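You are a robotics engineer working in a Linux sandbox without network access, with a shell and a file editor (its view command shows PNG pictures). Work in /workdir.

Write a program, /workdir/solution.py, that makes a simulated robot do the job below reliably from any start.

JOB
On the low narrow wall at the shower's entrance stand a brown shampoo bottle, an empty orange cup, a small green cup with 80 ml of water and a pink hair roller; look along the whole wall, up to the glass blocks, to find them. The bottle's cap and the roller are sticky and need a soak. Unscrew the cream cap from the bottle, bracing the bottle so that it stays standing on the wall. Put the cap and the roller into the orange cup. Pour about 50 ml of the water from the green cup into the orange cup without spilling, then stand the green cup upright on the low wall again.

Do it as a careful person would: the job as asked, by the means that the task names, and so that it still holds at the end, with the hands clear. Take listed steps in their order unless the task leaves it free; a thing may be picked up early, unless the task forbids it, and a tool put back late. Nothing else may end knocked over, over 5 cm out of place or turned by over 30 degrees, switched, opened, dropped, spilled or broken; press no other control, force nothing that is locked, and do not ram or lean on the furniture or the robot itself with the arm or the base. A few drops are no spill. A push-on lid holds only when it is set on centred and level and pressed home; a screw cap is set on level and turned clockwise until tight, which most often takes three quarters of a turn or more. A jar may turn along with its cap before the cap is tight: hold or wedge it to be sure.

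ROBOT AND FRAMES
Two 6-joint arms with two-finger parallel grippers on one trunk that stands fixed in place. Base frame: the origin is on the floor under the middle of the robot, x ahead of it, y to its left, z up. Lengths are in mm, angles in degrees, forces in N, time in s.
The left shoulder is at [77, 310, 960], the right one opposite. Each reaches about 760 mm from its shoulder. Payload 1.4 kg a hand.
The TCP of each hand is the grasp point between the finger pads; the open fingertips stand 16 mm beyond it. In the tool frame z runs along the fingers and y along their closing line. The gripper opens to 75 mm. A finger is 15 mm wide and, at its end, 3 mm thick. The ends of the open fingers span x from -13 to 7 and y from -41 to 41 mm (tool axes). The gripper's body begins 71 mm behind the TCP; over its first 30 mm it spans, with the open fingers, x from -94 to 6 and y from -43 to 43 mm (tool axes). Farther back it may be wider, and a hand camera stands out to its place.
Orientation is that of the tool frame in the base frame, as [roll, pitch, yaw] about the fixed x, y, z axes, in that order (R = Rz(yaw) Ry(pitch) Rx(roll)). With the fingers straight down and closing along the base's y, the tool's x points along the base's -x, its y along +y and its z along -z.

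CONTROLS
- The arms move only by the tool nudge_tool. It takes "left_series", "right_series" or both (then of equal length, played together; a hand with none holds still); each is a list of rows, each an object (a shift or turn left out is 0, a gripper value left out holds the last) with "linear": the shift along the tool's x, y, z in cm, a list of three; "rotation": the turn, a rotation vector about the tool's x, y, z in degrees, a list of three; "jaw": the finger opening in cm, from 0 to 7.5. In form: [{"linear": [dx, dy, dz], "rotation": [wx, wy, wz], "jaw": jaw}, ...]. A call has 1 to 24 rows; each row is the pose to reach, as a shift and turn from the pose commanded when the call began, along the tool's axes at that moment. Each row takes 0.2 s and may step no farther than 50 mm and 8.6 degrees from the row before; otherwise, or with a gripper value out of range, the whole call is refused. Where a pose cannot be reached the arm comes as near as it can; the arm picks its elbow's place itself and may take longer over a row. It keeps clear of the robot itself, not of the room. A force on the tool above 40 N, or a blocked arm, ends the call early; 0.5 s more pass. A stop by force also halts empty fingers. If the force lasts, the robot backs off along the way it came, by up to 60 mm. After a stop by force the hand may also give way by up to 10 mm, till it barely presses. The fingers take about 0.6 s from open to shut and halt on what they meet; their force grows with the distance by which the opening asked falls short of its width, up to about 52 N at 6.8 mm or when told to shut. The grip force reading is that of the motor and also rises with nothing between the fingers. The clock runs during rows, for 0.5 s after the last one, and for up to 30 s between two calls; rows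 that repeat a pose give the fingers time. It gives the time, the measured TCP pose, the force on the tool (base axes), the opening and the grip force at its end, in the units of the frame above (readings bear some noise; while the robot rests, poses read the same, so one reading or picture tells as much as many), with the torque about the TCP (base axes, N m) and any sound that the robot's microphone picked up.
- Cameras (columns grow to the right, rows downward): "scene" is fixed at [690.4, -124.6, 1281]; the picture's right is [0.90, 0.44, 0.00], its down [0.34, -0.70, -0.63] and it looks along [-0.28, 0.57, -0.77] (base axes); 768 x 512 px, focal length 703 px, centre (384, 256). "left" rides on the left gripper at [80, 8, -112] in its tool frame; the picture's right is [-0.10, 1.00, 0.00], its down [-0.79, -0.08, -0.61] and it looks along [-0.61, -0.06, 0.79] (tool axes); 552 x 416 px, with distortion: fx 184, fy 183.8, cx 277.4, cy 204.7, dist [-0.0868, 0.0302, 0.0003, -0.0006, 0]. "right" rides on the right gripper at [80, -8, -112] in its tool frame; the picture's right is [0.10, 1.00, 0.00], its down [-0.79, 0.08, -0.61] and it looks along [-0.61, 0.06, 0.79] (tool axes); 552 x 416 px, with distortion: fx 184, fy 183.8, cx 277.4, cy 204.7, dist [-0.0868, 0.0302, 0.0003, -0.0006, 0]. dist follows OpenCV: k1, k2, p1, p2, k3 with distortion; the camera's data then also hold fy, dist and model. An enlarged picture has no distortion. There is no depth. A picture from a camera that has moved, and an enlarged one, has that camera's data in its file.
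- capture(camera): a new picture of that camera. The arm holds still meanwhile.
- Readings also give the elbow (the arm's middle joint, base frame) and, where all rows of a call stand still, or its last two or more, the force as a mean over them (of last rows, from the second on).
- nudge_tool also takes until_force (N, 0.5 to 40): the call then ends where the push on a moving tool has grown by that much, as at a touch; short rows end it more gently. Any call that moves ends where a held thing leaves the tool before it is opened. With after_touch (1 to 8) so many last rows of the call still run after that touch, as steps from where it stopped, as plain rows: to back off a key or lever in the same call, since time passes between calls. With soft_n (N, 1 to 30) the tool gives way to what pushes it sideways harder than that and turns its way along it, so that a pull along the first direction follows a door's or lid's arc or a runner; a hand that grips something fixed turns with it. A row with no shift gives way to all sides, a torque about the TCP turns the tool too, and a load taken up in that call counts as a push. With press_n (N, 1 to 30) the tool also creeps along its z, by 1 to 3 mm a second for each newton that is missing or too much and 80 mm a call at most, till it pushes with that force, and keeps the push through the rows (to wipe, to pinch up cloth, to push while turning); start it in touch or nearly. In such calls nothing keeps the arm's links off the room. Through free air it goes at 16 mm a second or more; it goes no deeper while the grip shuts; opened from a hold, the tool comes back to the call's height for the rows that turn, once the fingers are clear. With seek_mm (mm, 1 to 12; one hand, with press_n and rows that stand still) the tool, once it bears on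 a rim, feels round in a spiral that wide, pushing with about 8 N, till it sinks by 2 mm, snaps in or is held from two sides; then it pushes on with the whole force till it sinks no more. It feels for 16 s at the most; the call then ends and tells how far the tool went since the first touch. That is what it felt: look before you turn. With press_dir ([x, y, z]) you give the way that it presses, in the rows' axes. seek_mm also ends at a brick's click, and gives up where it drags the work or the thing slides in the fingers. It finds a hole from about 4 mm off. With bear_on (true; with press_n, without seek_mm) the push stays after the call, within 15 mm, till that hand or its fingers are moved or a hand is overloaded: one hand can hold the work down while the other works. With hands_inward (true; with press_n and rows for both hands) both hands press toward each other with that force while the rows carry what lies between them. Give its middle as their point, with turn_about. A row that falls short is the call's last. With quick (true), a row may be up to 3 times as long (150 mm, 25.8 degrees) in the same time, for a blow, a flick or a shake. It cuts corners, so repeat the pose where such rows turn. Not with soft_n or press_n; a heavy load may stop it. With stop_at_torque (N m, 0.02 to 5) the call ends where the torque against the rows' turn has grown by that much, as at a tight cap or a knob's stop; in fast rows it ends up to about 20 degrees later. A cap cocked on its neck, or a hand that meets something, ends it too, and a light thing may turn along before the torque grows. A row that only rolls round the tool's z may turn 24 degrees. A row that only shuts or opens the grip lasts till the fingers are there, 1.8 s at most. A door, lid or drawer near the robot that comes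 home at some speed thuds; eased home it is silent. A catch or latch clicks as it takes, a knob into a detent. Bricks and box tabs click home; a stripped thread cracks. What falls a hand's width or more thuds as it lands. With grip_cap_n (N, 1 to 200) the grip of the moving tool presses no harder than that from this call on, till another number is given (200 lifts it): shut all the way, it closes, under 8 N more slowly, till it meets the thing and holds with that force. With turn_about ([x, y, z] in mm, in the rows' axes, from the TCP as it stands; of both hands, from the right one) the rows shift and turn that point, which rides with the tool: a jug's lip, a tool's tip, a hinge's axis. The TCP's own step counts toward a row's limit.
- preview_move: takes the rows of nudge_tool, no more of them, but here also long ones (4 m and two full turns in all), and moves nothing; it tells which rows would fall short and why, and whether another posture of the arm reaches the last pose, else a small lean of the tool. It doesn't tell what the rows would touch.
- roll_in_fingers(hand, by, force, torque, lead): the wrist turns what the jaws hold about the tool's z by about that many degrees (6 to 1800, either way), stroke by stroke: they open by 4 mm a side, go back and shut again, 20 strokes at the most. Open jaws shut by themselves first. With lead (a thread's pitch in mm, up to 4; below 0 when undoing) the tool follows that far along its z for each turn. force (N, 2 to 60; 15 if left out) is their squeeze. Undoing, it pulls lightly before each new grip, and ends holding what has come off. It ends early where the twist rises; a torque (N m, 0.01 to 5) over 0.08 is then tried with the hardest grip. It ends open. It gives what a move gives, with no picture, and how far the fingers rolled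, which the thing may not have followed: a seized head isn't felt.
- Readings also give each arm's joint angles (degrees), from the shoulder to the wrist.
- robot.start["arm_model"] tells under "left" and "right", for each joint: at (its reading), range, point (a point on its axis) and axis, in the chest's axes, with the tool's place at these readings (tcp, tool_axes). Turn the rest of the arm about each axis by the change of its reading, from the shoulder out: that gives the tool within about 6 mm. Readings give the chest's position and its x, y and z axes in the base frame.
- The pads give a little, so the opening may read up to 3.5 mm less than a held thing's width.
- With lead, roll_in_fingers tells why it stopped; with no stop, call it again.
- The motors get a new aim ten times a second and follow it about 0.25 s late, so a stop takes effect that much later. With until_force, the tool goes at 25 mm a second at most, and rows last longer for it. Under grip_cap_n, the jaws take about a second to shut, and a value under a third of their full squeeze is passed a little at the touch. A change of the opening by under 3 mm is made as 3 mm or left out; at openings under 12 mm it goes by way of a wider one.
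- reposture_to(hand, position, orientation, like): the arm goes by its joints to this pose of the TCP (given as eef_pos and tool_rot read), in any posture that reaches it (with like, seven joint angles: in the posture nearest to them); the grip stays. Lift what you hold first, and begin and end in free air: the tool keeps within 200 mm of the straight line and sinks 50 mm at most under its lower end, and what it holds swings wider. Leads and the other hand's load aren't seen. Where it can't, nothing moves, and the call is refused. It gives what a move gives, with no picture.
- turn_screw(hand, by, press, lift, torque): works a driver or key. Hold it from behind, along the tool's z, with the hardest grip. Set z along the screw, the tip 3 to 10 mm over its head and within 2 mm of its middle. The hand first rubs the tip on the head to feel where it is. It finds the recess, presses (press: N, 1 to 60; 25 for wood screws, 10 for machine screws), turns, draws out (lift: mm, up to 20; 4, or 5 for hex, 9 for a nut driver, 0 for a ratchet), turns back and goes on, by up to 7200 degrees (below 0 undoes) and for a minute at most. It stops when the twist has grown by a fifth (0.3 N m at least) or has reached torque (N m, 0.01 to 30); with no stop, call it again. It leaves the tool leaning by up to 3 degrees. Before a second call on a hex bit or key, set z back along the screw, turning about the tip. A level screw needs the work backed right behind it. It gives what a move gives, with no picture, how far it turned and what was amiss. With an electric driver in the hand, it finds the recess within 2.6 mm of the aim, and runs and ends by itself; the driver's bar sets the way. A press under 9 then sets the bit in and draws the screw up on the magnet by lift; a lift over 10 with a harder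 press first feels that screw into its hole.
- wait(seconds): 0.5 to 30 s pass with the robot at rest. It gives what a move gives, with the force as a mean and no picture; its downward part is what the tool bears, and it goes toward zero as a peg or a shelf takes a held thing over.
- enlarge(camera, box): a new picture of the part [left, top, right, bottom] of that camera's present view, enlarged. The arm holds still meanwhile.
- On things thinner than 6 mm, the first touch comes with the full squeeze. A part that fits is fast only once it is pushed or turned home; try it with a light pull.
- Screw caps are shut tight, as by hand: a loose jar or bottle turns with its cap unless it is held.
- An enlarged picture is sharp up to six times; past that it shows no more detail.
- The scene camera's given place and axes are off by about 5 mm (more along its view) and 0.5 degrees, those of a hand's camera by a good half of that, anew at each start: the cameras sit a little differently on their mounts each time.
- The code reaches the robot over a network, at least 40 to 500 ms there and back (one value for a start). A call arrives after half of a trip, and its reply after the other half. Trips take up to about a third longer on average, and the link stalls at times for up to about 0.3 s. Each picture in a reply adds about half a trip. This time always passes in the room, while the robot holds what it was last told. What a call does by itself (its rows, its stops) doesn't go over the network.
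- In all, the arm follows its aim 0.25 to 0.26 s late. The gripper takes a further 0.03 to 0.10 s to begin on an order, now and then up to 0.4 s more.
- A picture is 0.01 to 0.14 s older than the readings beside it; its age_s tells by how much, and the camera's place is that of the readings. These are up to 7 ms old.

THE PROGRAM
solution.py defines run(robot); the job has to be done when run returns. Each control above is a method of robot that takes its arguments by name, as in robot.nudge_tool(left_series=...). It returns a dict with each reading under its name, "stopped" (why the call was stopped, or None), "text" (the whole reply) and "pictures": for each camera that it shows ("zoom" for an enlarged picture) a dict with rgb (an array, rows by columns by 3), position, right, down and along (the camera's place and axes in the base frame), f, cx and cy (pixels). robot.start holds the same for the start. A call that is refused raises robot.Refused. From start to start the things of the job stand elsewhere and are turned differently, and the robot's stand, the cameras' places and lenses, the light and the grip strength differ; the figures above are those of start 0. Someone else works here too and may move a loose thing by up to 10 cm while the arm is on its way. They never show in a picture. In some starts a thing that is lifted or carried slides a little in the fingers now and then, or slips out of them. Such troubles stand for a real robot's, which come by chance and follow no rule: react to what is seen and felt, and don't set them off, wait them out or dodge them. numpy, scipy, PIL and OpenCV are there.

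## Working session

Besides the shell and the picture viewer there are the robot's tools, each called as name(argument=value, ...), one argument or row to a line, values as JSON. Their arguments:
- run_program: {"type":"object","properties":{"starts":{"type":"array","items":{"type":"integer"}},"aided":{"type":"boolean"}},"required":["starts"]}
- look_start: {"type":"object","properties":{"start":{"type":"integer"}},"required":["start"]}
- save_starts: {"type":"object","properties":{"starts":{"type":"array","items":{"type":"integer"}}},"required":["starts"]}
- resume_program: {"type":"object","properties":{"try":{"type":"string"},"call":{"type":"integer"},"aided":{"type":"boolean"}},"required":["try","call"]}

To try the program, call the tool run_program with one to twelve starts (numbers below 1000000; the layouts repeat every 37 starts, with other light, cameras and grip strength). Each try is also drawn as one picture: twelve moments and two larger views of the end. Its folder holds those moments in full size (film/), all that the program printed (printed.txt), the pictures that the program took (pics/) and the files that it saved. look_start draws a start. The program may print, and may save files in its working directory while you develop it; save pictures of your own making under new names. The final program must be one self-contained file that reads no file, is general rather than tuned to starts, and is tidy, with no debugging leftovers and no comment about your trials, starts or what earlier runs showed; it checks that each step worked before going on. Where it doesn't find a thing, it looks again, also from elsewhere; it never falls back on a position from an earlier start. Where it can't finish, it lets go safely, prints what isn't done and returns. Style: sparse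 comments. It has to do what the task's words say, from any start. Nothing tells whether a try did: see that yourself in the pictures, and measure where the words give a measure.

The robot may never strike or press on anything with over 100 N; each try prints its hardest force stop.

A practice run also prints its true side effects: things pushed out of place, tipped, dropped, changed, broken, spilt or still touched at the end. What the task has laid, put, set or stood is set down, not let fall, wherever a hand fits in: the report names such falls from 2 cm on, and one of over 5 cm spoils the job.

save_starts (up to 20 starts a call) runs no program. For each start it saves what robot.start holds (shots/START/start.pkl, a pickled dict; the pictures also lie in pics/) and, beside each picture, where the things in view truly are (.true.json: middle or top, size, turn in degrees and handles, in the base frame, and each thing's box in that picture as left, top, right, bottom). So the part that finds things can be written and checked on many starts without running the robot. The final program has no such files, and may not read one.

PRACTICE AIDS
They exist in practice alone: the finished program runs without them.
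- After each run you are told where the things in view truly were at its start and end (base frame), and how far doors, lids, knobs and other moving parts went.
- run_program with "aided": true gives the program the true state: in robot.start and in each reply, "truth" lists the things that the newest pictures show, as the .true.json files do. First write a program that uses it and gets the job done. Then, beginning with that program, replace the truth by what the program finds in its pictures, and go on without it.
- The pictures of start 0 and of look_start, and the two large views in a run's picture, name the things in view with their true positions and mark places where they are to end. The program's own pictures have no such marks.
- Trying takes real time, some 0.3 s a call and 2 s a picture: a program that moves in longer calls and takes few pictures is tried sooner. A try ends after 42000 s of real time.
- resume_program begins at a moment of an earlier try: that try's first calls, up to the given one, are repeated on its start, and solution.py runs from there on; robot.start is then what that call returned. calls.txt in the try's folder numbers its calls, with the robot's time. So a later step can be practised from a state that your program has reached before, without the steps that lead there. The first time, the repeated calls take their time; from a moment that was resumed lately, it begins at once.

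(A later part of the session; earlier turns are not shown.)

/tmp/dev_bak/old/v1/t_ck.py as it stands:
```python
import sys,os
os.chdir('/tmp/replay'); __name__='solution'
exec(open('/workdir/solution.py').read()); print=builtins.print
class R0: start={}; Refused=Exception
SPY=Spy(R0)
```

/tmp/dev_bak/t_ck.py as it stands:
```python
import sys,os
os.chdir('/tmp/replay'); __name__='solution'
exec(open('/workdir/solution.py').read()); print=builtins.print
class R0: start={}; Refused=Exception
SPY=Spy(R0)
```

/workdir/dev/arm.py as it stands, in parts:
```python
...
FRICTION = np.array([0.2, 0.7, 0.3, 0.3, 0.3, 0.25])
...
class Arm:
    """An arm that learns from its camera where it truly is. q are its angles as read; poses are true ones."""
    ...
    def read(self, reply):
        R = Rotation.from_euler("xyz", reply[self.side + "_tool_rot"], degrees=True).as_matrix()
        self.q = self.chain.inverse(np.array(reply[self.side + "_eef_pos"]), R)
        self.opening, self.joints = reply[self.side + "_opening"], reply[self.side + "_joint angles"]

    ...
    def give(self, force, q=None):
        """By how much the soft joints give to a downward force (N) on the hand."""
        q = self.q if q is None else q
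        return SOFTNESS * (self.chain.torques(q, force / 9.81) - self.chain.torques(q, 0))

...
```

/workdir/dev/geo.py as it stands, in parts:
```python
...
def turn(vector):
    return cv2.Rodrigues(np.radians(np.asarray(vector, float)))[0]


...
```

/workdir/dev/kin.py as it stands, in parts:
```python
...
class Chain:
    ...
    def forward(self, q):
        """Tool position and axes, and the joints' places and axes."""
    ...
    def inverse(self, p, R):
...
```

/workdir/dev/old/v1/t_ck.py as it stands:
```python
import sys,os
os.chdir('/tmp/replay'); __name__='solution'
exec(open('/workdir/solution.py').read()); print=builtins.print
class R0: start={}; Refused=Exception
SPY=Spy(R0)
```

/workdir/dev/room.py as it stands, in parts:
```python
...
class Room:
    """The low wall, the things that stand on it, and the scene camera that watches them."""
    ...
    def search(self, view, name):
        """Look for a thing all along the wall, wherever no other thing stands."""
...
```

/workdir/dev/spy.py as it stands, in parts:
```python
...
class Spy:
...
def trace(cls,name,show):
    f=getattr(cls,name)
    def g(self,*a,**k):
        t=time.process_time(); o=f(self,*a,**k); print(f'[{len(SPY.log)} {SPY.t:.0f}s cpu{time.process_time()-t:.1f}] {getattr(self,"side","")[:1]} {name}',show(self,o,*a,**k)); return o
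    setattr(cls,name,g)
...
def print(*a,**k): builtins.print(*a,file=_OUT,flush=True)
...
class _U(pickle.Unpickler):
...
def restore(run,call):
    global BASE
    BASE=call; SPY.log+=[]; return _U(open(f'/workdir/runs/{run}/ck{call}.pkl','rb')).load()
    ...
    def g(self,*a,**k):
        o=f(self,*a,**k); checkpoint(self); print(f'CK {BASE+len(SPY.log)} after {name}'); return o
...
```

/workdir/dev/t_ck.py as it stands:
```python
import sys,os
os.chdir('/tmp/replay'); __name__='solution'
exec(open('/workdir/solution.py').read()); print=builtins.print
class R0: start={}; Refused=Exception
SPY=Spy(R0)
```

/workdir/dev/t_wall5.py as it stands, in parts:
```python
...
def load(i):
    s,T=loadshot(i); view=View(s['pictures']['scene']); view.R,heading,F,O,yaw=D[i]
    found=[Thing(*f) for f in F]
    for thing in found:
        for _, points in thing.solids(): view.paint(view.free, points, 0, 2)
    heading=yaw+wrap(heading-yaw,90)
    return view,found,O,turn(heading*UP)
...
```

```bash
cd /workdir/dev; cat t_all.py; sed -n 1,75p vis.py; cat room.py
```

```text
from mock import *
G=lambda g:f'{g.arm.side[0]}{g.grip.width}h{g.grip.height}/{g.heading:.0f}/{g.pitch:.0f}'
def show(room,s):
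    t=room.things[s.goal.name]
    print(f' {t.name[0]}{room.along(t):.0f}>{room.along(s.goal):.0f} {G(s.grasp)}'+(f' LIFT' if s.lift>6 else '')+f' m{s.mark:.0f}',end=';')
    room.things[t.name]=t.moved(s.goal.p,s.yaw)
def back(k):
    if astray(room.things[k],homes[k]):
        for s in plan_return(room,homes,k): show(room,s)
for i in (map(int,sys.argv[1:]) if sys.argv[1:] else range(37)):
    room,L,Rr=world(i,0); homes={k:room.things[k] for k in('bottle','orange')}; t0=time.time()
    print(i,end='')
    try:
        shifts,holder,stance=plan_opening(room,homes,4)
        for s in shifts: show(room,s)
        print(' BRACE',holder.side[0],*np.round(stance[:3]).astype(int),'!'*len(plan_opening(room,homes,0.3)[0]),end='')
        b=room.things['bottle']; b.parts=b.parts[:1]; room.cap_tight=False; turner=L if holder is Rr else Rr
        with supposing(turner,held=Thing('cap',[0,0,17.4],aim(0,90).T),opening=30):
            if not plan_dip(turner,2,(0,-10,10,-20,-30)): print(' NODIP',end='')
        back('bottle')
        shifts,g=plan_access(room,homes,'roller',lambda least:plan_drop(room,'roller',23,least))
        for s in shifts: show(room,s)
        print(' ROL',G(g),end=''); del room.things['roller']
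        shifts,(g,*r)=plan_access(room,homes,'green',lambda least:plan_pour(room,69,least))
        for s in shifts: show(room,s)
        print(' POUR',G(g),*map(int,r),end=''); back('orange'); back('bottle')
        print(f' {time.time()-t0:.0f}s',flush=True)
    except Trouble as e: print(' TROUBLE',e,f'{time.time()-t0:.1f}s',flush=True)
def lathe(*rings, power=2.0):
    """Corner points of a convex solid; a ring is (height, radius) or (height, half length, half width)."""
    t = np.linspace(0, 2 * np.pi, 32, endpoint=False)
    c, s = (np.sign(w) * np.abs(w) ** (2 / power) for w in (np.cos(t), np.sin(t)))
    return np.vstack([np.c_[r[1] * c, r[-1] * s, np.full(32, float(r[0]))] for r in rings])


SHAPES = {
    "orange": [("orange", lathe((0, 27.9), (95, 34)))],
    "green": [("green", lathe((0, 24.5), (60, 29.9)))],
    "roller": [("pink", lathe((0, 19.2), (2, 19.2))), ("pink", lathe((2, 17.5), (58, 17.5))),
               ("pink", lathe((58, 19.2), (60, 19.2)))],
    "bottle": [("brown", lathe((0, 32.2, 19), (4, 34, 20.7), (139.5, 34, 20.7), (150, 30.6, 18.5),
                               (158, 23.6, 14), (162, 14, 9), power=2.3)),
               ("cream", lathe((164.6, 15.5), (183.4, 15.5), (185.4, 14)))],
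    "cap": [("cream", lathe((0, 15.5), (18.8, 15.5), (20.8, 14)))],
}
GREEN_RIM = [("rim", lathe((60, 29.9)))]

# Colour, narrowest and widest radius, height.
SIZES = {"orange": ("orange", 27.9, 34, 95), "green": ("green", 24.5, 29.9, 60), "roller": ("pink", 17.5, 19.2, 60),
         "bottle": ("brown", 20.7, 34, 158), "cap": ("cream", 15.5, 15.5, 20.8)}

# Hue, hue tolerance, saturation ramp, and a channel mix that drops at the outline.
COLOURS = {
    "orange": (28, 11, (0.3, 0.5), (1, 0, -1)),
    "brown": (13, 8, (0.3, 0.5), (1, -0.6, -0.4)),
    "green": (130, 25, (0.18, 0.32), (-0.6, 1, -0.4)),
    "rim": (130, 25, (0.18, 0.32), (-0.6, 1, -0.4)),
    "pink": (322, 30, (0.05, 0.11), (0.55, -1, 0.45)),
    "cream": (52, 30, (0.005, 0.025), (0.3, 0.5, 0)),
    "dark": (0, 180, (-2, -1), (-0.3, -0.5, -0.2)),
}


class Thing:
    def __init__(self, name, p, R=None, parts=None):
        self.name, self.parts = name, list(parts or SHAPES[name])
        self.p = np.array(p, float)
        self.R = np.eye(3) if R is None else R

    def solids(self):
        return [(colour, points @ self.R.T + self.p) for colour, points in self.parts]

    def copy(self):
        return Thing(self.name, self.p, self.R.copy(), self.parts)

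    def out_of(self, p, R):
        """The thing in the world, if it lies so in the frame p, R."""
        return Thing(self.name, p + R @ self.p, R @ self.R, self.parts)

    def into(self, p, R):
        return Thing(self.name, (self.p - p) @ R, R.T @ self.R, self.parts)

    def moved(self, p, yaw=0.0):
        return Thing(self.name, p, turn(yaw * UP) @ self.R, self.parts)

    def distance(self, X):
        _, narrow, wide, height = SIZES[self.name]
        x, y, z = np.moveaxis((X - self.p) @ self.R, -1, 0)
        out = np.hypot(x, y)
        if self.name == "bottle":
            size = (np.abs(x / wide) ** 2.3 + np.abs(y / narrow) ** 2.3 + 1e-9) ** (-1 / 2.3)
            side = out * (1 - size * np.interp(z, (140, 150, 158), (1, 0.9, 0.7)))
            return np.minimum(corner(side, z - height), corner(out - 15.5, z - 186))
        side = out - np.interp(z, (0, height), (narrow, wide))
        return corner(np.abs(side + 1.75) - 1.75 if self.name == "orange" else side, z - height)


def sample(image, q, border=cv2.BORDER_CONSTANT):
    flat = np.nan_to_num(np.clip(q.reshape(-1, 2), -9e3, 9e3)).astype(np.float32)
    count = len(flat)
    flat = np.vstack([flat, np.zeros((-count % 1024, 2), np.float32)]).reshape(-1, 1024, 2)
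    out = cv2.remap(image, flat, None, cv2.INTER_LINEAR, borderMode=border)
    return out.reshape(-1, *image.shape[2:])[:count].reshape(q.shape[:-1] + image.shape[2:])
WALL_HEIGHT = 440.0
WALL_END = 245.0
STANDING = ("orange", "green", "roller", "bottle")

# Boxes in the wall's frame: x along it toward the glass blocks, z up from its top.
FURNITURE = {"wall": ((-255, -40, -500), (WALL_END, 40, 0)), "glass": ((WALL_END, -42, -500), (2000, 42, 2000)),
             "washer": ((-1200, -1200, -500), (-360, -310, 415)), "vanity": ((-1200, 560, -500), (2000, 1200, 430))}


class Room:
    """The low wall, the things that stand on it, and the scene camera that watches them."""

    def __init__(self, robot):
        self.robot, self.arms = robot, []
        self.things, self.sighted = {}, {}
        self.cap_tight, self.guard = True, 10.0
        self.wall_score = 3.0
        self.origin = self.R = self.eye = self.level = self.box = None

    def spot(self, u, v=0.0, z=0.0):
        return self.origin + np.stack(np.broadcast_arrays(u, v, z), -1) @ self.R.T

    def local(self, X):
        return (X - self.origin) @ self.R

    def along(self, thing):
        return self.local(thing.p)[0]

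    def distance(self, X, spare):
        """Distance to what stands in the room; spare names what may come nearer, and by how much."""
        Y = self.local(X)
        gaps = [box_distance(Y, *box) + spare.get(name, 0) for name, box in FURNITURE.items()]
        gaps += [thing.distance(X) + spare.get(name, 0) for name, thing in self.things.items()]
        return functools.reduce(np.minimum, gaps)

    def mask(self, view, arms):
        for arm in arms:
            centres, radii = arm.cloud(arm.q)
            view.cover(centres, radii + 9 + arm.vagueness())
        if self.R is not None and self.local(view.p)[0] > WALL_END:
            view.paint(view.free, self.spot(*grid([WALL_END], [-42, 42], np.arange(0, 1000, 50)).T), 0, 2)

    def scene(self, box=None):
        reply = self.robot.enlarge(camera="scene", box=box) if box else self.robot.capture(camera="scene")
        view = View(reply["pictures"]["zoom" if box else "scene"])
        view.R = self.level @ view.R
        self.mask(view, self.arms)
        return view

    def locate_wall(self):
        """Find the wall by the things on it and its edges, unless an earlier picture showed it more plainly."""
        view = View(self.robot.capture(camera="scene")["pictures"]["scene"])
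        given, heading, found = view.R, room_bearing(view), []
        spots = grid(np.arange(180, 820, 6), np.arange(-500, 700, 6), [WALL_HEIGHT])
        for name in STANDING:
            found += filter(None, [find(view, Thing(name, UP), spots, found)])
        for thing in found:
            for _, points in thing.solids():
                view.paint(view.free, points, 0, 2)
        score, middle, R = find_wall(view, heading, found) if len(found) > 1 else (0, None, None)
        if score > self.wall_score:
            self.wall_score, self.origin, self.R, self.eye, self.level = score, middle, R, view, view.R @ given.T
            self.box = view.frame(self.spot(*grid((-270, 260), (-60, 60), (0, 195)).T))
        return self.R is not None

    def search(self, view, name):
        """Look for a thing all along the wall, wherever no other thing stands."""
        known = self.things.get(name)
        others = [thing for thing in self.things.values() if thing is not known]
        spots = self.spot(*grid(np.arange(-248, 232, 4), np.arange(-32, 33, 4)).T)
        vacant = lambda X: np.all([np.linalg.norm(X - other.p, axis=-1) > 36 for other in others], 0)
        least = 0.7 if known and not all(arm.parked for arm in self.arms) else 0.5
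        thing = find(view, known or Thing(name, UP), spots[vacant(spots)] if others else spots, others, least)
        if thing and known and thing.R[:, 0] @ known.R[:, 0] < 0:
            thing = thing.moved(thing.p, 180)
        return thing if thing and abs(self.local(thing.p)[1]) < 42 and vacant(thing.p) else None

    def survey(self, names):
        """Check the things' places with the scene camera; returns those that are seen."""
        view, seen = self.scene(self.box), set()
        for name in names:
            known, thing = self.things.get(name), None
            if known:
                thing, match = refit(view, known, standing(known, 4), self.things.values(), (4, 3, 2, 2))
            if not (known and sound(match) and match.share > 0.5):
                thing = self.search(view, name)
            if not thing:
                continue
            seen.add(name)
            if known and min(np.linalg.norm(thing.p - p) for p in (known.p, self.sighted.get(name, known.p))) < 4:
                self.sighted.setdefault(name, thing.p)
            else:
                self.things[name], self.sighted[name] = thing, thing.p
        return seen
```

```bash
cd /workdir/dev; cat mock.py base.py | head -90; (timeout 560 python3 t_all.py $(seq 0 18) > /tmp/a1.txt 2>&1 &  timeout 560 python3 t_all.py $(seq 19 36) > /tmp/a2.txt 2>&1; wait); cat /tmp/a1.txt /tmp/a2.txt
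```

```text
from v0 import loadshot
import time,sys,pickle
for f in ['geo','vis','fit','kin','room','arm','plan']: exec(compile(open(f+'.py').read(),f+'.py','exec'))
np.set_printoptions(precision=1, suppress=True, linewidth=200)
NM={'green':'dosing cup','roller':'heated roller','orange':'rinsing cup','bottle':'shampoo bottle'}
class Rob:
    def preview_move(s,**k): return {'text':''}
def world(i,seed=None):
    s,T=loadshot(i); r=Rob(); r.start=s; room=Room(r); L=T['shower ledge']
    room.origin=np.array(L['top'],float); room.R=turn([0,0,L['yaw']+90])
    room.things={k:Thing(k,T[n]['centre'][:2]+[440],turn([0,0,T[n]['yaw']])) for k,n in NM.items()}
    left,right=Arm(r,room,'left'),Arm(r,room,'right')
    left.q=np.array([30,10,100,60,0,0.]); right.q=np.array([-30,10,100,60,0,0.])
    if seed is not None:
        g=np.random.default_rng(seed+i)
        for a in (left,right): a.flaws=a.flaws+0.5*SPREAD*g.normal(size=len(SPREAD))
    return room,left,right
import numpy as np, cv2, pickle, time
from scipy.spatial.transform import Rotation as Rot
from scipy.optimize import least_squares
np.set_printoptions(precision=1, suppress=True, linewidth=200)

def rv(v): return Rot.from_rotvec(np.asarray(v,float)).as_matrix()
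def rlog(R): return Rot.from_matrix(R).as_rotvec()
def unit(v):
    v=np.asarray(v,float); return v/np.linalg.norm(v)
def rpy2R(r): return Rot.from_euler('xyz',r,degrees=True).as_matrix()
def R2rpy(R): return Rot.from_matrix(R).as_euler('xyz',degrees=True)
def frame(z,x):
    z=unit(z); x=np.asarray(x,float); x=unit(x-z*(x@z)); return np.column_stack([x,np.cross(z,x),z])

class Kin:
    def __init__(s,start,side):
        m=start['arm_model'][side]; k=[0,1,3,4,5,6]
        o=np.array(start['chest position'],float)
        s.q0=np.radians(np.array(m['at'])[k]); s.lim=np.radians(np.array(m['range'])[k])
        s.pt=np.array(m['point'])[k]+o; s.ax=np.array([unit(a) for a in np.array(m['axis'])[k]])
        s.p0=np.array(m['tcp'])+o; s.R0=np.array(m['tool_axes']).T
        u,_,vt=np.linalg.svd(s.R0); s.R0=u@vt
        s.K=np.array([[[0,-a[2],a[1]],[a[2],0,-a[0]],[-a[1],a[0],0]] for a in s.ax]); s.K2=s.K@s.K
    def fk(s,q,full=False):
        R=np.eye(3); t=np.zeros(3); P=[];A=[]
        d=q-s.q0
        Rs=np.eye(3)+np.sin(d)[:,None,None]*s.K+(1-np.cos(d))[:,None,None]*s.K2
        for i in range(6):
            P.append(R@s.pt[i]+t); A.append(R@s.ax[i])
            R=R@Rs[i]; t=P[-1]-R@s.pt[i]
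        p=R@s.p0+t; Rt=R@s.R0
        return (p,Rt,np.array(P),np.array(A)) if full else (p,Rt)
    def ik(s,p,R,q,it=60):
        q=q.copy()
        for _ in range(it):
            pp,RR,P,A=s.fk(q,True)
            e=np.r_[p-pp,200*rlog(R@RR.T)]
            if np.abs(e).max()<0.05: break
            J=np.vstack([np.cross(A,pp-P).T,200*A.T])
            dq=np.linalg.solve(J.T@J+100*np.eye(6),J.T@e)
            dq*=min(1,0.4/np.abs(dq).max())
            q=np.clip(q+dq,s.lim[:,0],s.lim[:,1])
        return q,np.linalg.norm(e)

def pose(r,side): return np.array(r[side+'_eef_pos'],float), rpy2R(r[side+'_tool_rot'])
def joints(r,side): return np.radians(np.array(r[side+'_joint angles'])[[0,1,3,4,5,6]])
def row(p0,R0,p,R,jaw=None):
    d={'linear':(R0.T@(p-p0)/10).tolist(),'rotation':np.degrees(rlog(R0.T@R)).tolist()}
    if jaw is not None: d['jaw']=jaw/10
    return d
def save(name,obj): pickle.dump(obj,open(name+'.pkl','wb'))
def truth(r): return {t['name']:t for t in r.get('truth',[])}
def proj(c,P):
    d=np.asarray(P,float)-c['position']; w=d@c['along']; x=d@c['right']/w; y=d@c['down']/w
    if 'dist' in c:
        k1,k2,p1,p2,k3=c['dist']; r2=x*x+y*y; g=1+r2*(k1+r2*(k2+r2*k3))
        x,y=x*g+2*p1*x*y+p2*(r2+2*x*x),y*g+p1*(r2+2*y*y)+2*p2*x*y
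    return np.stack([c['cx']+c['f']*x,c['cy']+c.get('fy',c['f'])*y],-1)
def down(heading,pitch=90):
    h,t=np.radians([heading,pitch]); f=np.array([np.cos(h),np.sin(h),0])
    return frame(f*np.cos(t)+[0,0,-np.sin(t)],-f*np.sin(t)+[0,0,-np.cos(t)])
0 g-15>25 l57h39/0/70 m15; o-127>-50 l66h80/70/90 m17; b210>-128 l31h180/40/40 LIFT m7; BRACE r 80 15 122  b-128>184 l68h136/-10/50 LIFT m-2; ROL l37h57/0/74 o-50>-89 l66h80/70/90 m17; POUR l57h32/310/30 310 0 13s
1 b86>64 l31h180/10/90 m20; BRACE r 68 25 130  ROL l37h57/230/74 o-104>-125 l66h80/330/90 m17; POUR l57h32/340/100 30 180 10s
2 o-83>-119 l66h80/300/90 m17; g28>-45 l57h39/60/90 m17; b195>28 l31h180/300/130 m16; BRACE r 68 25 130  b28>195 l41h132/248/130 m10; ROL l37h57/250/74 POUR l57h32/50/110 50 180 8s
3 g11>-57 l57h39/40/90 m17; b191>16 l31h180/270/130 m18; BRACE r 68 22 126  b16>176 l41h132/68/50 m10; ROL l37h57/240/74 POUR l57h32/30/90 30 180 10s
4 r-136>-160 r37h57/310/90 m20; o-40>-96 l66h80/310/90 m17; g46>-21 l57h32/320/100 m6; b121>52 l31h180/290/90 m18; BRACE r 70 20 120  b52>121 l41h132/70/90 m16; ROL l37h57/260/74 POUR l57h32/70/90 30 180 g-21>34 l57h32/50/90 m7; o-96>-40 l66h80/310/90 m17; 30s
5 o-30>-83 l66h80/340/90 m17; g85>-9 l57h39/340/90 m15; b176>64 l31h180/250/120 m18; BRACE r 70 20 120  b64>176 l41h132/-110/120 m16; ROL l37h57/0/74 POUR l57h32/250/50 250 0 g-9>44 l57h39/60/90 m16; o-83>-30 l66h80/310/90 m17; 21s
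6 r-161>-184 l37h57/40/90 m20; o-11>-120 l66h80/310/90 m17; g76>-45 l57h32/330/100 m12; b171>28 l31h180/320/110 m18; BRACE r 71 20 120  b28>171 l41h132/-109/120 m15; ROL l37h57/260/74 POUR l57h32/50/110 50 180 g-45>63 l57h39/60/100 m14; o-120>-11 l66h80/310/90 m17; 19s
7 o-13>-84 l66h80/320/90 m17; g71>-9 l57h39/340/90 m15; b161>64 l31h180/320/100 m18; BRACE r 70 22 126  b64>161 l41h132/70/60 m7; ROL l37h57/0/74 POUR l57h32/250/50 250 0 g-9>62 l57h39/60/90 m15; o-84>-13 l66h80/300/90 m17; 18s
8 r-118>-184 l37h57/220/90 m20; o-23>-120 l66h80/310/90 m17; g65>-45 l57h32/330/100 m11; b157>28 l31h180/320/90 m18; BRACE r 71 22 126  b28>157 l41h132/251/90 m16; ROL l37h57/260/74 POUR l57h32/250/50 250 0 g-45>51 l57h39/60/90 m15; o-120>-23 l66h80/300/90 m17; 14s
9 r-126>-183 l37h57/230/90 m20; o-34>-119 l66h80/310/90 m17; g52>-45 l57h39/80/90 m16; b207>28 l31h180/270/130 m18; BRACE r 71 20 120  b28>207 l41h132/-109/130 m8; ROL l37h57/260/74 POUR l57h32/250/50 250 0 g-45>41 l57h39/60/90 m17; o-119>-34 l66h80/310/90 m17; 15s
10 o-61>-97 l66h80/320/90 m17; g56>-9 l57h39/330/90 m15; b162>64 l31h180/260/110 m19; BRACE r 73 22 126  b64>162 l41h132/253/110 m17; ROL l37h57/0/74 POUR l57h32/40/90 40 180 9s
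11 r-132>-176 l37h57/20/90 m20; o-29>-98 l66h80/330/90 m17; g58>-9 l57h39/10/90 m16; b195>64 l31h180/280/130 m17; BRACE r 73 22 126  b64>195 l41h132/253/130 m14; ROL l37h57/240/74 POUR l57h32/30/100 30 180 g-9>46 l57h39/40/100 m16; o-98>-29 l66h80/300/90 m17; 13s
12 r-125>-147 l37h57/250/90 m20; o-47>-83 l66h80/310/90 m17; g78>-9 l57h32/330/90 m12; b154>64 l31h180/320/90 m18; BRACE r 73 22 126  b64>154 l68h136/343/110 m6; ROL l37h57/260/74 POUR l57h32/50/110 50 180 11s
13 o-127>-134 l66h80/330/90 m17; g12>-45 l57h39/330/90 m15; b109>28 l31h180/260/90 m20; BRACE r 76 28 134  b28>109 l41h132/-104/90 m18; ROL l37h57/230/74 POUR l57h32/30/110 30 180 22s
14 g-34>17 l57h39/80/90 m17; b168>-56 l31h180/320/110 LIFT m19; BRACE r 74 20 120  b-56>168 l41h132/-106/120 LIFT m16; ROL l37h57/250/74 POUR l57h32/20/90 20 180 21s
15 r-148>-159 l37h57/220/90 m20; o-52>-96 l66h80/310/90 m17; g40>-21 l57h32/330/100 m5; b121>52 l31h180/290/90 m19; BRACE r 72 22 126  b52>121 l41h132/252/90 m17; ROL l37h57/260/74 POUR l57h32/90/90 40 180 g-21>22 l57h32/50/90 m5; o-96>-52 l66h80/300/90 m17; 15s
16 g88>38 l57h32/350/40 m7; b188>112 l31h180/30/40 m16; BRACE r 11 15 95  b112>188 r41h132/11/30 m13; ROL r37h57/50/74 POUR r57h32/110/90 100 180 15s
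17 o-61>-50 l66h80/280/90 m17; b177>-128 l31h180/30/50 LIFT m17; BRACE r 65 15 122  b-128>177 l41h132/65/40 LIFT m14; ROL l37h57/0/74 POUR l57h39/310/30 300 0 7s
18 b158>112 l31h180/40/60 m17; BRACE l -16 15 95  b112>158 r41h132/344/60 m15; ROL r37h57/40/82 POUR r57h32/320/90 320 180 9s
19 o-88>-97 l66h80/20/90 m17; g41>-9 l57h39/10/90 m16; b166>64 l31h180/320/100 m18; BRACE r 73 22 126  b64>166 l68h136/-17/120 m6; ROL l37h57/0/74 POUR l57h32/40/90 40 180 10s
20 b205>172 r41h132/53/40 m14; BRACE r 11 15 95  b172>205 r41h132/11/30 m11; ROL r37h57/80/74 POUR r57h32/320/50 320 0 11s
21 r-118>-148 r37h57/310/90 m20; o-46>-84 l66h80/310/90 m17; g50>-9 l57h39/340/90 m15; b152>64 l31h180/320/90 m19; BRACE r 70 20 120  b64>152 l41h132/-110/110 m16; ROL l37h57/260/74 POUR l57h32/50/110 50 180 16s
22 r-180>-184 l37h57/220/90 m20; o-54>-120 l66h80/310/90 m17; g86>-45 l57h39/340/110 m13; b180>28 l31h180/260/120 m18; BRACE r 71 25 130  b28>180 l41h132/-109/130 m11; ROL l37h57/260/74 POUR l57h32/250/50 250 0 g-45>20 l57h39/60/90 m17; o-120>-54 l66h80/310/90 m17; 21s
23 g-29>-57 l57h32/10/110 m9; b76>16 l31h180/40/90 m19; BRACE r 66 22 126  b16>76 l41h132/66/90 m17; ROL l37h57/220/74 POUR l57h32/40/100 40 180 14s
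24 r-118>-160 l37h57/260/90 m20; o-49>-96 l66h80/310/90 m17; g71>-21 l57h39/340/90 m15; b185>52 l31h180/280/120 m18; BRACE r 72 22 126  b52>185 l41h132/252/120 m14; ROL l37h57/260/74 POUR l57h32/50/110 50 180 g-21>25 l57h39/70/90 m17; o-96>-49 l66h80/310/90 m17; 12s
25 o-91>-119 l66h80/290/90 m17; g23>-45 l57h39/20/90 m16; b165>28 l31h180/310/110 m18; BRACE r 68 25 130  b28>165 l41h132/68/60 m16; ROL l37h57/230/74 POUR l57h32/50/110 50 180 8s
26 BRACE r 21 20 80  ROL r37h57/20/74 o-30>-43 r66h80/330/90 m17; POUR r57h32/300/100 310 180 6s
27 o-79>-83 l66h80/30/90 m17; g15>-9 l57h32/30/90 m6; b131>64 l31h180/330/90 m18; BRACE r 63 25 130  b64>131 l41h132/243/90 m16; ROL l37h57/0/74 POUR l57h32/80/90 40 180 9s
28 b146>88 l31h180/310/90 m20; BRACE r 84 20 120  b88>146 l41h132/-96/110 m17; ROL l37h57/250/74 POUR l57h32/20/90 20 180 5s
29 b126>88 l31h180/300/90 m20; BRACE r 69 20 110  b88>126 l41h132/-111/100 m17; ROL r37h57/90/74 POUR r57h32/60/70 310 0 10s
30 o-91>-120 l66h80/300/90 m17; g51>-45 l57h39/340/90 m15; b152>28 l31h180/340/90 m19; BRACE r 73 25 130  b28>152 l68h136/343/110 m6; ROL l37h57/230/74 POUR l57h32/50/110 50 180 7s
31 o-38>-83 l66h80/350/90 m17; g66>-9 l57h39/340/90 m15; b176>64 l31h180/260/120 m18; BRACE r 73 22 126  b64>176 l41h132/253/120 m16; ROL l37h57/0/74 POUR l57h32/50/110 50 180 g-9>37 l57h39/60/90 m16; o-83>-38 l66h80/310/90 m17; 10s
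32 o-109>-122 l66h80/330/90 m17; g-21>-33 l57h39/40/100 m16; b116>40 l31h180/0/90 m18; BRACE r 72 22 126  b40>116 l41h132/72/90 m16; ROL l37h57/240/74 POUR l57h32/30/100 30 180 16s
33 o4>-27 r66h80/320/90 m17; g115>62 l57h46/0/40 m-6; b210>160 r41h132/46/30 m10; BRACE r 16 10 110  b160>195 r41h132/16/40 m15; ROL r37h57/40/74 POUR r57h39/20/70 300 0 11s
34 b209>112 l31h180/240/130 m4; BRACE r 75 15 122  b112>194 l68h136/345/120 m-1; ROL l37h57/250/74 POUR l57h32/20/90 20 180 8s
35 o-45>-72 l66h80/310/90 m17; g80>51 l57h39/0/90 m17; b189>124 l31h180/260/120 m12; BRACE r 76 15 122  b124>189 l68h136/-14/120 m4; ROL l37h57/260/74 POUR l57h32/20/90 20 180 15s
36 r-108>-160 l37h57/250/90 m20; o-38>-96 l66h80/310/90 m17; g98>-21 l57h32/330/90 m13; b181>52 l31h180/270/120 m18; BRACE r 74 25 130  b52>181 l68h136/-16/120 m6; ROL l37h57/260/74 POUR l57h32/50/100 50 180 g-21>37 l57h39/90/90 m17; o-96>-38 l66h80/40/90 m17; 8s
```

```bash
cd /workdir/runs; cat > /tmp/s.py <<'E'
import re,glob,numpy as np
for d in sorted(glob.glob('04[0-9]_*')+glob.glob('05*')):
    try: L=open(d+'/trace.txt').read().split('\n')
    except: continue
    first=None;out=[];name='?';prev=0
    for l in L:
        if 'jaw (0' in l: first=None;prev=0;name='cap?'
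        m=re.search(r'\] +pick (\w+) (\S+)',l)
        if m: name=m[1]+':'+m[2]
        m=re.search(r'\[(\d+) .*look held (\S+) \[([^\]]*)\] \[([^\]]*)\]',l)
        if m:
            p=np.array(m[3].split(),float); up=np.array(m[4].split(),float)/57.3
            if first is None: first=p
            s=-(p-first)@up
            if abs(s-prev)>4: out.append(f'{name}@{m[1]} {s-prev:+.0f}')
            prev=s
        if 'left the tool' in l and '!!' in l: out.append(name+' LOST')
    if out: print(d,out)
E
python3 /tmp/s.py
```

```text
040_start26 ['bottle:r41/-17/60@343 +5']
041_start1 ['orange:l66/330/90@277 +9']
041_start14 ['bottle:l41/-103/120@252 +7']
043_start14 ['?@6 -5']
044_start41 ['bottle:l41/-107/90@441 +7']
044_start45 ['bottle:l41/-104/90@593 +5']
044_start50 ['green:l58/340/90@113 -7', 'green:l58/250/50@411 +22']
044_start52 ['green:l58/250/50 LOST']
044_start56 ['bottle:l68/327/120@339 +11', 'bottle:l68/327/120@343 +10', 'bottle:l68/327/120 LOST']
044_start76 ['bottle:l41/-114/130@325 +6']
050_start46 ['green:l57h39/20/90@152 +8', 'bottle:l41h132/250/130@370 +7', 'orange:l66h80/300/90@573 +9', 'orange:l66h80/300/90@578 +8']
050_start52 ['bottle:l41h132/-112/90@352 +5']
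050_start64 ['bottle:l41h132/-107/90@329 +10']
050_start65 ['bottle:l31h180/310/90@67 +9']
050_start69 ['bottle:l41h132/60/90@262 +7']
050_start70 ['green:r57h32/90/90@511 -7']
051_start52 ['?@12 -9']
052_start52 ['?@15 -12', '?@22 -6']
053_start0 ['orange:l66h80/0/90@152 +4', 'bottle:l31h180/40/40 LOST']
053_start14 ['bottle:l41h132/257/120@286 +6']
053_start17 ['bottle:l31h180/10/40 LOST']
053_start70 ['green:l57h32/350/40@182 +6', 'bottle:r41h132/47/30@240 +4', 'bottle:r41h132/47/30@269 -6', 'bottle:r41h132/47/30@331 +8']
```

```bash
cd /workdir/dev; cat > /tmp/f.py <<'E'
exec(open('t_ck.py').read())
run,side,ck,a,b=sys.argv[1],sys.argv[2],*map(int,sys.argv[3:6])
job=restore(run,ck); arm=job.right if side=='right' else job.left
s,log=pickle.load(open('/workdir/runs/%s/log.pkl'%run,'rb'))
P,R=arm.order
for i in range(ck+1,b+1):
    n,kw,o=log[i-1]
    if n!='nudge_tool' or side+'_series' not in kw: continue
    r=kw[side+'_series'][-1]; P,R=P+R@np.array(r.get('linear',[0,0,0]))*10,R@turn(r.get('rotation',[0,0,0]))
    arm.read(o); gap=arm.chain.inverse(P,R)-arm.q; g=arm.give(1.0)
    w=1/FRICTION**2
    if i>=a: print(i,'gap',gap,'give',np.round(g,2).tolist(),f'F {(g*w)@gap/((g*w)@g):.1f} +-{((g*w)@g)**-.5:.1f}','Fz',o[side+'_contact_force'][2],arm.opening)
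E
python3 /tmp/f.py 053_start70 right 198 222 266
```

```text
222 gap [ 0.1 -0.7  0.8 -0.7 -0.2  0.1] give [0.0, 0.44, 0.25, 1.08, -0.05, -0.01] F -0.5 +-0.3 Fz -3.0 60.0
223 gap [ 0.2 -0.9  0.7 -0.4  0.2 -0.1] give [0.0, 0.43, 0.24, 1.08, -0.05, -0.01] F -0.3 +-0.3 Fz -2.7 60.0
224 gap [ 0.  -1.   0.1 -0.5 -0.2  0.3] give [0.0, 0.43, 0.24, 1.08, -0.05, -0.01] F -0.4 +-0.3 Fz -1.4 60.0
226 gap [-0.  -1.   0.4 -0.5  0.   0. ] give [0.0, 0.43, 0.24, 1.08, -0.05, -0.01] F -0.4 +-0.3 Fz -3.6 60.0
227 gap [-0.1 -0.8 -0.2  0.2 -0.1  0.1] give [0.0, 0.43, 0.24, 1.08, -0.05, -0.01] F 0.1 +-0.3 Fz -4.6 60.0
228 gap [-0.1 -0.4 -0.6  0.4  0.2 -0.2] give [0.0, 0.43, 0.24, 1.08, -0.05, -0.01] F 0.2 +-0.3 Fz -2.6 60.0
229 gap [-0.2  0.2 -0.6  0.1 -0.3  0. ] give [0.0, 0.43, 0.24, 1.08, -0.05, -0.01] F 0.0 +-0.3 Fz 0.8 60.0
230 gap [-0.2  0.2 -0.6  0.1 -0.1 -0. ] give [0.0, 0.43, 0.24, 1.08, -0.05, -0.0] F -0.0 +-0.3 Fz -0.6 39.0
231 gap [-0.1 -1.6  0.2 -0.3 -0.2  0. ] give [0.0, 0.43, 0.24, 1.08, -0.05, -0.0] F -0.3 +-0.3 Fz -6.1 39.0
232 gap [ 0.  -1.5 -0.3 -0.9 -0.1  0.1] give [0.0, 0.43, 0.24, 1.07, -0.05, -0.01] F -0.9 +-0.3 Fz -5.9 39.0
233 gap [-0.1 -1.2 -1.  -1.3  0.3 -0. ] give [0.0, 0.43, 0.24, 1.07, -0.05, -0.0] F -1.5 +-0.3 Fz -1.9 39.0
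234 gap [ 0.1 -0.3 -1.5 -1.8  0.3  0.1] give [0.0, 0.43, 0.24, 1.07, -0.05, -0.01] F -1.9 +-0.3 Fz 1.1 39.0
235 gap [-0.  -0.2 -1.1 -2.4  0.2 -0.2] give [0.0, 0.43, 0.24, 1.08, -0.05, -0.01] F -2.3 +-0.3 Fz 2.7 39.0
237 gap [ 0.2 -1.6  0.4 -1.4 -0.5  0.7] give [0.0, 0.41, 0.22, 1.09, 0.07, -0.02] F -1.3 +-0.3 Fz -6.1 37.4
238 gap [ 0.2 -1.1  0.4  0.5 -0.4  0.3] give [0.0, 0.38, 0.19, 0.94, 0.21, -0.03] F 0.4 +-0.3 Fz -4.0 37.4
239 gap [ 0.1 -0.9  0.4  1.4 -0.3  0. ] give [0.0, 0.35, 0.16, 0.66, 0.43, -0.03] F 1.2 +-0.4 Fz -2.9 37.4
241 gap [-0.4 -0.8  0.3  1.2  0.4 -0.7] give [0.0, 0.34, 0.16, 0.64, 0.43, -0.03] F 1.5 +-0.4 Fz -3.6 37.4
242 gap [-0.6  0.6 -0.2  0.7  0.1 -0.5] give [0.0, 0.34, 0.16, 0.65, 0.42, -0.03] F 0.8 +-0.4 Fz 3.3 37.4
243 gap [-0.8  1.2  0.1  0.4 -0.2 -0.2] give [0.0, 0.34, 0.16, 0.64, 0.43, -0.03] F 0.4 +-0.4 Fz 4.6 37.4
244 gap [-0.8  1.4  0.9  0.8  0.  -0.4] give [0.0, 0.35, 0.16, 0.65, 0.43, -0.03] F 1.3 +-0.4 Fz 5.9 37.2
245 gap [-0.4  1.6  1.5  1.5  0.7 -0.2] give [0.0, 0.35, 0.16, 0.65, 0.43, -0.03] F 2.4 +-0.4 Fz 6.3 37.2
247 gap [-0.8  1.9  1.5  2.1  1.1 -0.7] give [0.0, 0.35, 0.16, 0.66, 0.42, -0.03] F 3.3 +-0.4 Fz 6.7 37.2
248 gap [-0.5  2.1  1.3  3.8  1.1 -0.2] give [0.0, 0.35, 0.16, 0.67, 0.42, -0.03] F 5.0 +-0.4 Fz 7.5 37.2
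249 gap [-0.3  2.3  1.2  4.8  1.3 -0.3] give [0.0, 0.35, 0.16, 0.66, 0.42, -0.03] F 6.1 +-0.4 Fz 6.7 37.2
250 gap [-0.   2.5  1.8  5.8  1.3 -0.8] give [0.0, 0.35, 0.16, 0.66, 0.42, -0.03] F 7.3 +-0.4 Fz 6.0 37.2
251 gap [-0.2  2.6  2.   6.2  1.8 -1.2] give [0.0, 0.34, 0.16, 0.65, 0.43, -0.03] F 8.2 +-0.4 Fz 6.1 37.2
252 gap [-0.6  3.5  1.4  5.9  2.1 -1.2] give [0.0, 0.35, 0.16, 0.65, 0.43, -0.03] F 8.1 +-0.4 Fz 10.1 37.2
253 gap [-0.9  4.1  1.7  5.5  2.5 -1. ] give [0.0, 0.35, 0.16, 0.65, 0.43, -0.03] F 8.0 +-0.4 Fz 14.2 37.2
254 gap [-1.1  4.4  2.   6.9  3.2 -0.4] give [0.0, 0.35, 0.16, 0.66, 0.42, -0.03] F 9.8 +-0.4 Fz 13.8 37.2
255 gap [-1.   4.7  2.1  7.8  3.7 -0.7] give [0.0, 0.35, 0.16, 0.66, 0.42, -0.03] F 11.2 +-0.4 Fz 14.7 37.1
256 gap [-0.6  4.9  2.2  9.1  4.1 -1. ] give [0.0, 0.35, 0.16, 0.66, 0.42, -0.03] F 12.7 +-0.4 Fz 13.3 37.1
257 gap [-0.2  3.5  1.4  6.3  2.8 -0.9] give [0.0, 0.33, 0.14, 0.57, 0.44, -0.01] F 9.3 +-0.4 Fz 9.2 42.1
258 gap [-0.3  2.6  1.4  7.1  2.5 -0.9] give [0.0, 0.33, 0.14, 0.59, 0.44, -0.01] F 9.8 +-0.4 Fz 4.5 41.9
261 gap [-0.1  4.3  1.6  6.4  2.3 -1.5] give [0.0, 0.32, 0.13, 0.63, 0.43, -0.02] F 8.9 +-0.4 Fz 11.9 41.8
264 gap [-0.6 -0.4  0.7  2.8  0.9 -1.3] give [0.0, 0.32, 0.13, 0.53, 0.44, 0.0] F 3.9 +-0.4 Fz -1.9 41.4
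265 gap [-0.8  4.3  0.9  5.5  2.4 -0.4] give [0.0, 0.32, 0.13, 0.6, 0.44, -0.01] F 8.0 +-0.4 Fz 16.3 38.3
```

```bash
cd /workdir/dev; cat > t_press.py <<'E'
exec(open('t_ck.py').read())
allv=[]
for run in sys.argv[1:]:
    s,log=pickle.load(open('/workdir/runs/%s/log.pkl'%run,'rb'))
    class Rb: start=s; Refused=Exception
    room=Room(Rb); arms={k:Arm(Rb,room,k) for k in('left','right')}; shut={'left':False,'right':False}
    for i,(n,kw,o) in enumerate(log,1):
        if n=='reposture_to':
            arms[kw['hand']].order=np.array(kw['position']),Rotation.from_euler('xyz',kw['orientation'],degrees=True).as_matrix()
        if n!='nudge_tool': continue
        for side,arm in arms.items():
            arm.read(o)
            if o['stopped']: arm.order=arm.chain.forward(arm.q)[:2]; continue
            if side+'_series' not in kw: continue
            if 'out of reach' in o['text']: arm.order=arm.chain.forward(arm.q)[:2]; continue
            r=kw[side+'_series'][-1]; P,R=arm.order; arm.order=P+R@np.array(r.get('linear',[0,0,0]))*10,R@turn(r.get('rotation',[0,0,0]))
            if 'jaw' in r: shut[side]=r['jaw']==0; continue
            gap=arm.chain.inverse(*arm.order)-arm.q; g=arm.give(1.0)/FRICTION
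            allv.append((run,i,side,shut[side],arm.opening,g@(gap/FRICTION)/(g@g),np.linalg.norm(g),arm.chain.forward(arm.q)[0][2],len(kw[side+'_series'])))
E=np.array([v[5:7] for v in allv if not v[3]])
for lo,hi in (0,.5),(.5,.8),(.8,1.2),(1.2,2),(2,9):
    m=(E[:,1]>lo)&(E[:,1]<=hi)
    if m.any(): print('empty',lo,hi,m.sum(),np.percentile(E[m,0],[0,5,50,95,100]),'sigmas',np.percentile(E[m,0]*E[m,1],[0,5,50,95,100]))
last=None
for v in allv:
    if v[3]:
        key=(v[0],v[2],round(v[4]/8))
        if key!=last or v[1]-li>8: print(f'\n{v[0]} {v[1]} {v[2]} w{v[4]:.0f} g{v[6]:.1f}:',end='')
        last=key; li=v[1]; print(f' {v[5]:.1f}',end='')
E
python3 t_press.py 031_start1 031_start29 044_start46 053_start70 024_start3 024_start21 024_start8 | cut -c1-330
```

```text
empty 0 0.5 1 [-0.8 -0.8 -0.8 -0.8 -0.8] sigmas [-0.4 -0.4 -0.4 -0.4 -0.4]
empty 0.5 0.8 47 [-2.6 -2.1 -0.4  2.5  3.4] sigmas [-1.8 -1.6 -0.2  1.6  2. ]
empty 0.8 1.2 119 [-5.9 -2.1 -0.2  2.2  3.3] sigmas [-5.5 -1.9 -0.2  2.1  2.9]
empty 1.2 2 33 [-1.4 -1.3 -0.4  0.7  1.2] sigmas [-2.1 -1.8 -0.4  1.2  2. ]
empty 2 9 106 [-1.6 -1.  -0.2  0.6  1.2] sigmas [-4.  -2.6 -0.5  1.6  3.1]

031_start1 54 left w30 g1.1: -3.1 -2.3 -1.9 -2.8 -3.2 -2.0 -1.1 -0.7
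031_start1 95 right w38 g3.9: 5.1
031_start1 124 left w30 g2.1: -2.8 -8.0 -2.7 -1.5 -5.9 -0.3 -1.1 -5.9 -0.7 -1.8 -6.3 -1.1 -1.4 -5.6 -0.0
031_start1 169 left w30 g2.1: -1.3 -1.0 -1.0 -1.2
031_start1 175 right w38 g3.9: -0.7
031_start1 184 left w30 g2.1: 0.3 0.2 0.2 -0.1 0.0 -0.1 -0.8 -0.5 -0.1 -1.2 -1.3 -0.3 0.2 -0.5
053_start70 75 right w36 g0.8: -0.3 -1.4 -0.6 -1.2 1.2 0.7 -3.3 -1.4 -0.5 -1.1 0.7 1.0 -0.3 -1.2
053_start70 123 right w65 g0.7: -0.1 -2.5 -0.1 -0.9 -1.7 -4.5 -4.2 -1.4 -2.1 0.5 -1.3 0.5 1.2 1.5 3.4 3.2 -0.5 -0.1 0.1
053_start70 175 left w56 g2.6: -0.2 -0.8 -1.6 -1.4 -0.7 -1.5 -0.4 -1.0 -1.2 -1.0 -1.7 -1.1 -0.6 -0.3 -0.6 0.0
053_start70 231 right w39 g3.7: -0.3 -0.9 -1.5 -1.9 -2.3 -1.3 0.4 1.2 1.5 0.8 0.4 1.3 2.4 3.3 5.0 6.1 7.3 8.2 8.1 8.0 9.8 11.2 12.7 9.3 9.8 8.9 3.9 8.0 8.5 3.8 8.8 9.1 4.1 8.6 10.2 5.3 7.1 8.2 3.6 8.3 9.8 4.6 6.5 7.3 2.7 7.6 8.7 3.2 5.8 7.3 1.3 8.2 9.0 2.1 6.2 7.5 -2.1 10.5 8.9 2.0 8.8 8.4 -0.1 1.0 0.2 -2.5 8.3 8.1 -1.2 -0.6 -0.
024_start3 51 left w57 g2.1: -0.9 -0.8 -0.6 -1.7 -2.1 -1.8
024_start21 47 left w57 g0.6: -2.0 -3.9 -2.8 -2.9 -0.3 -1.2
```

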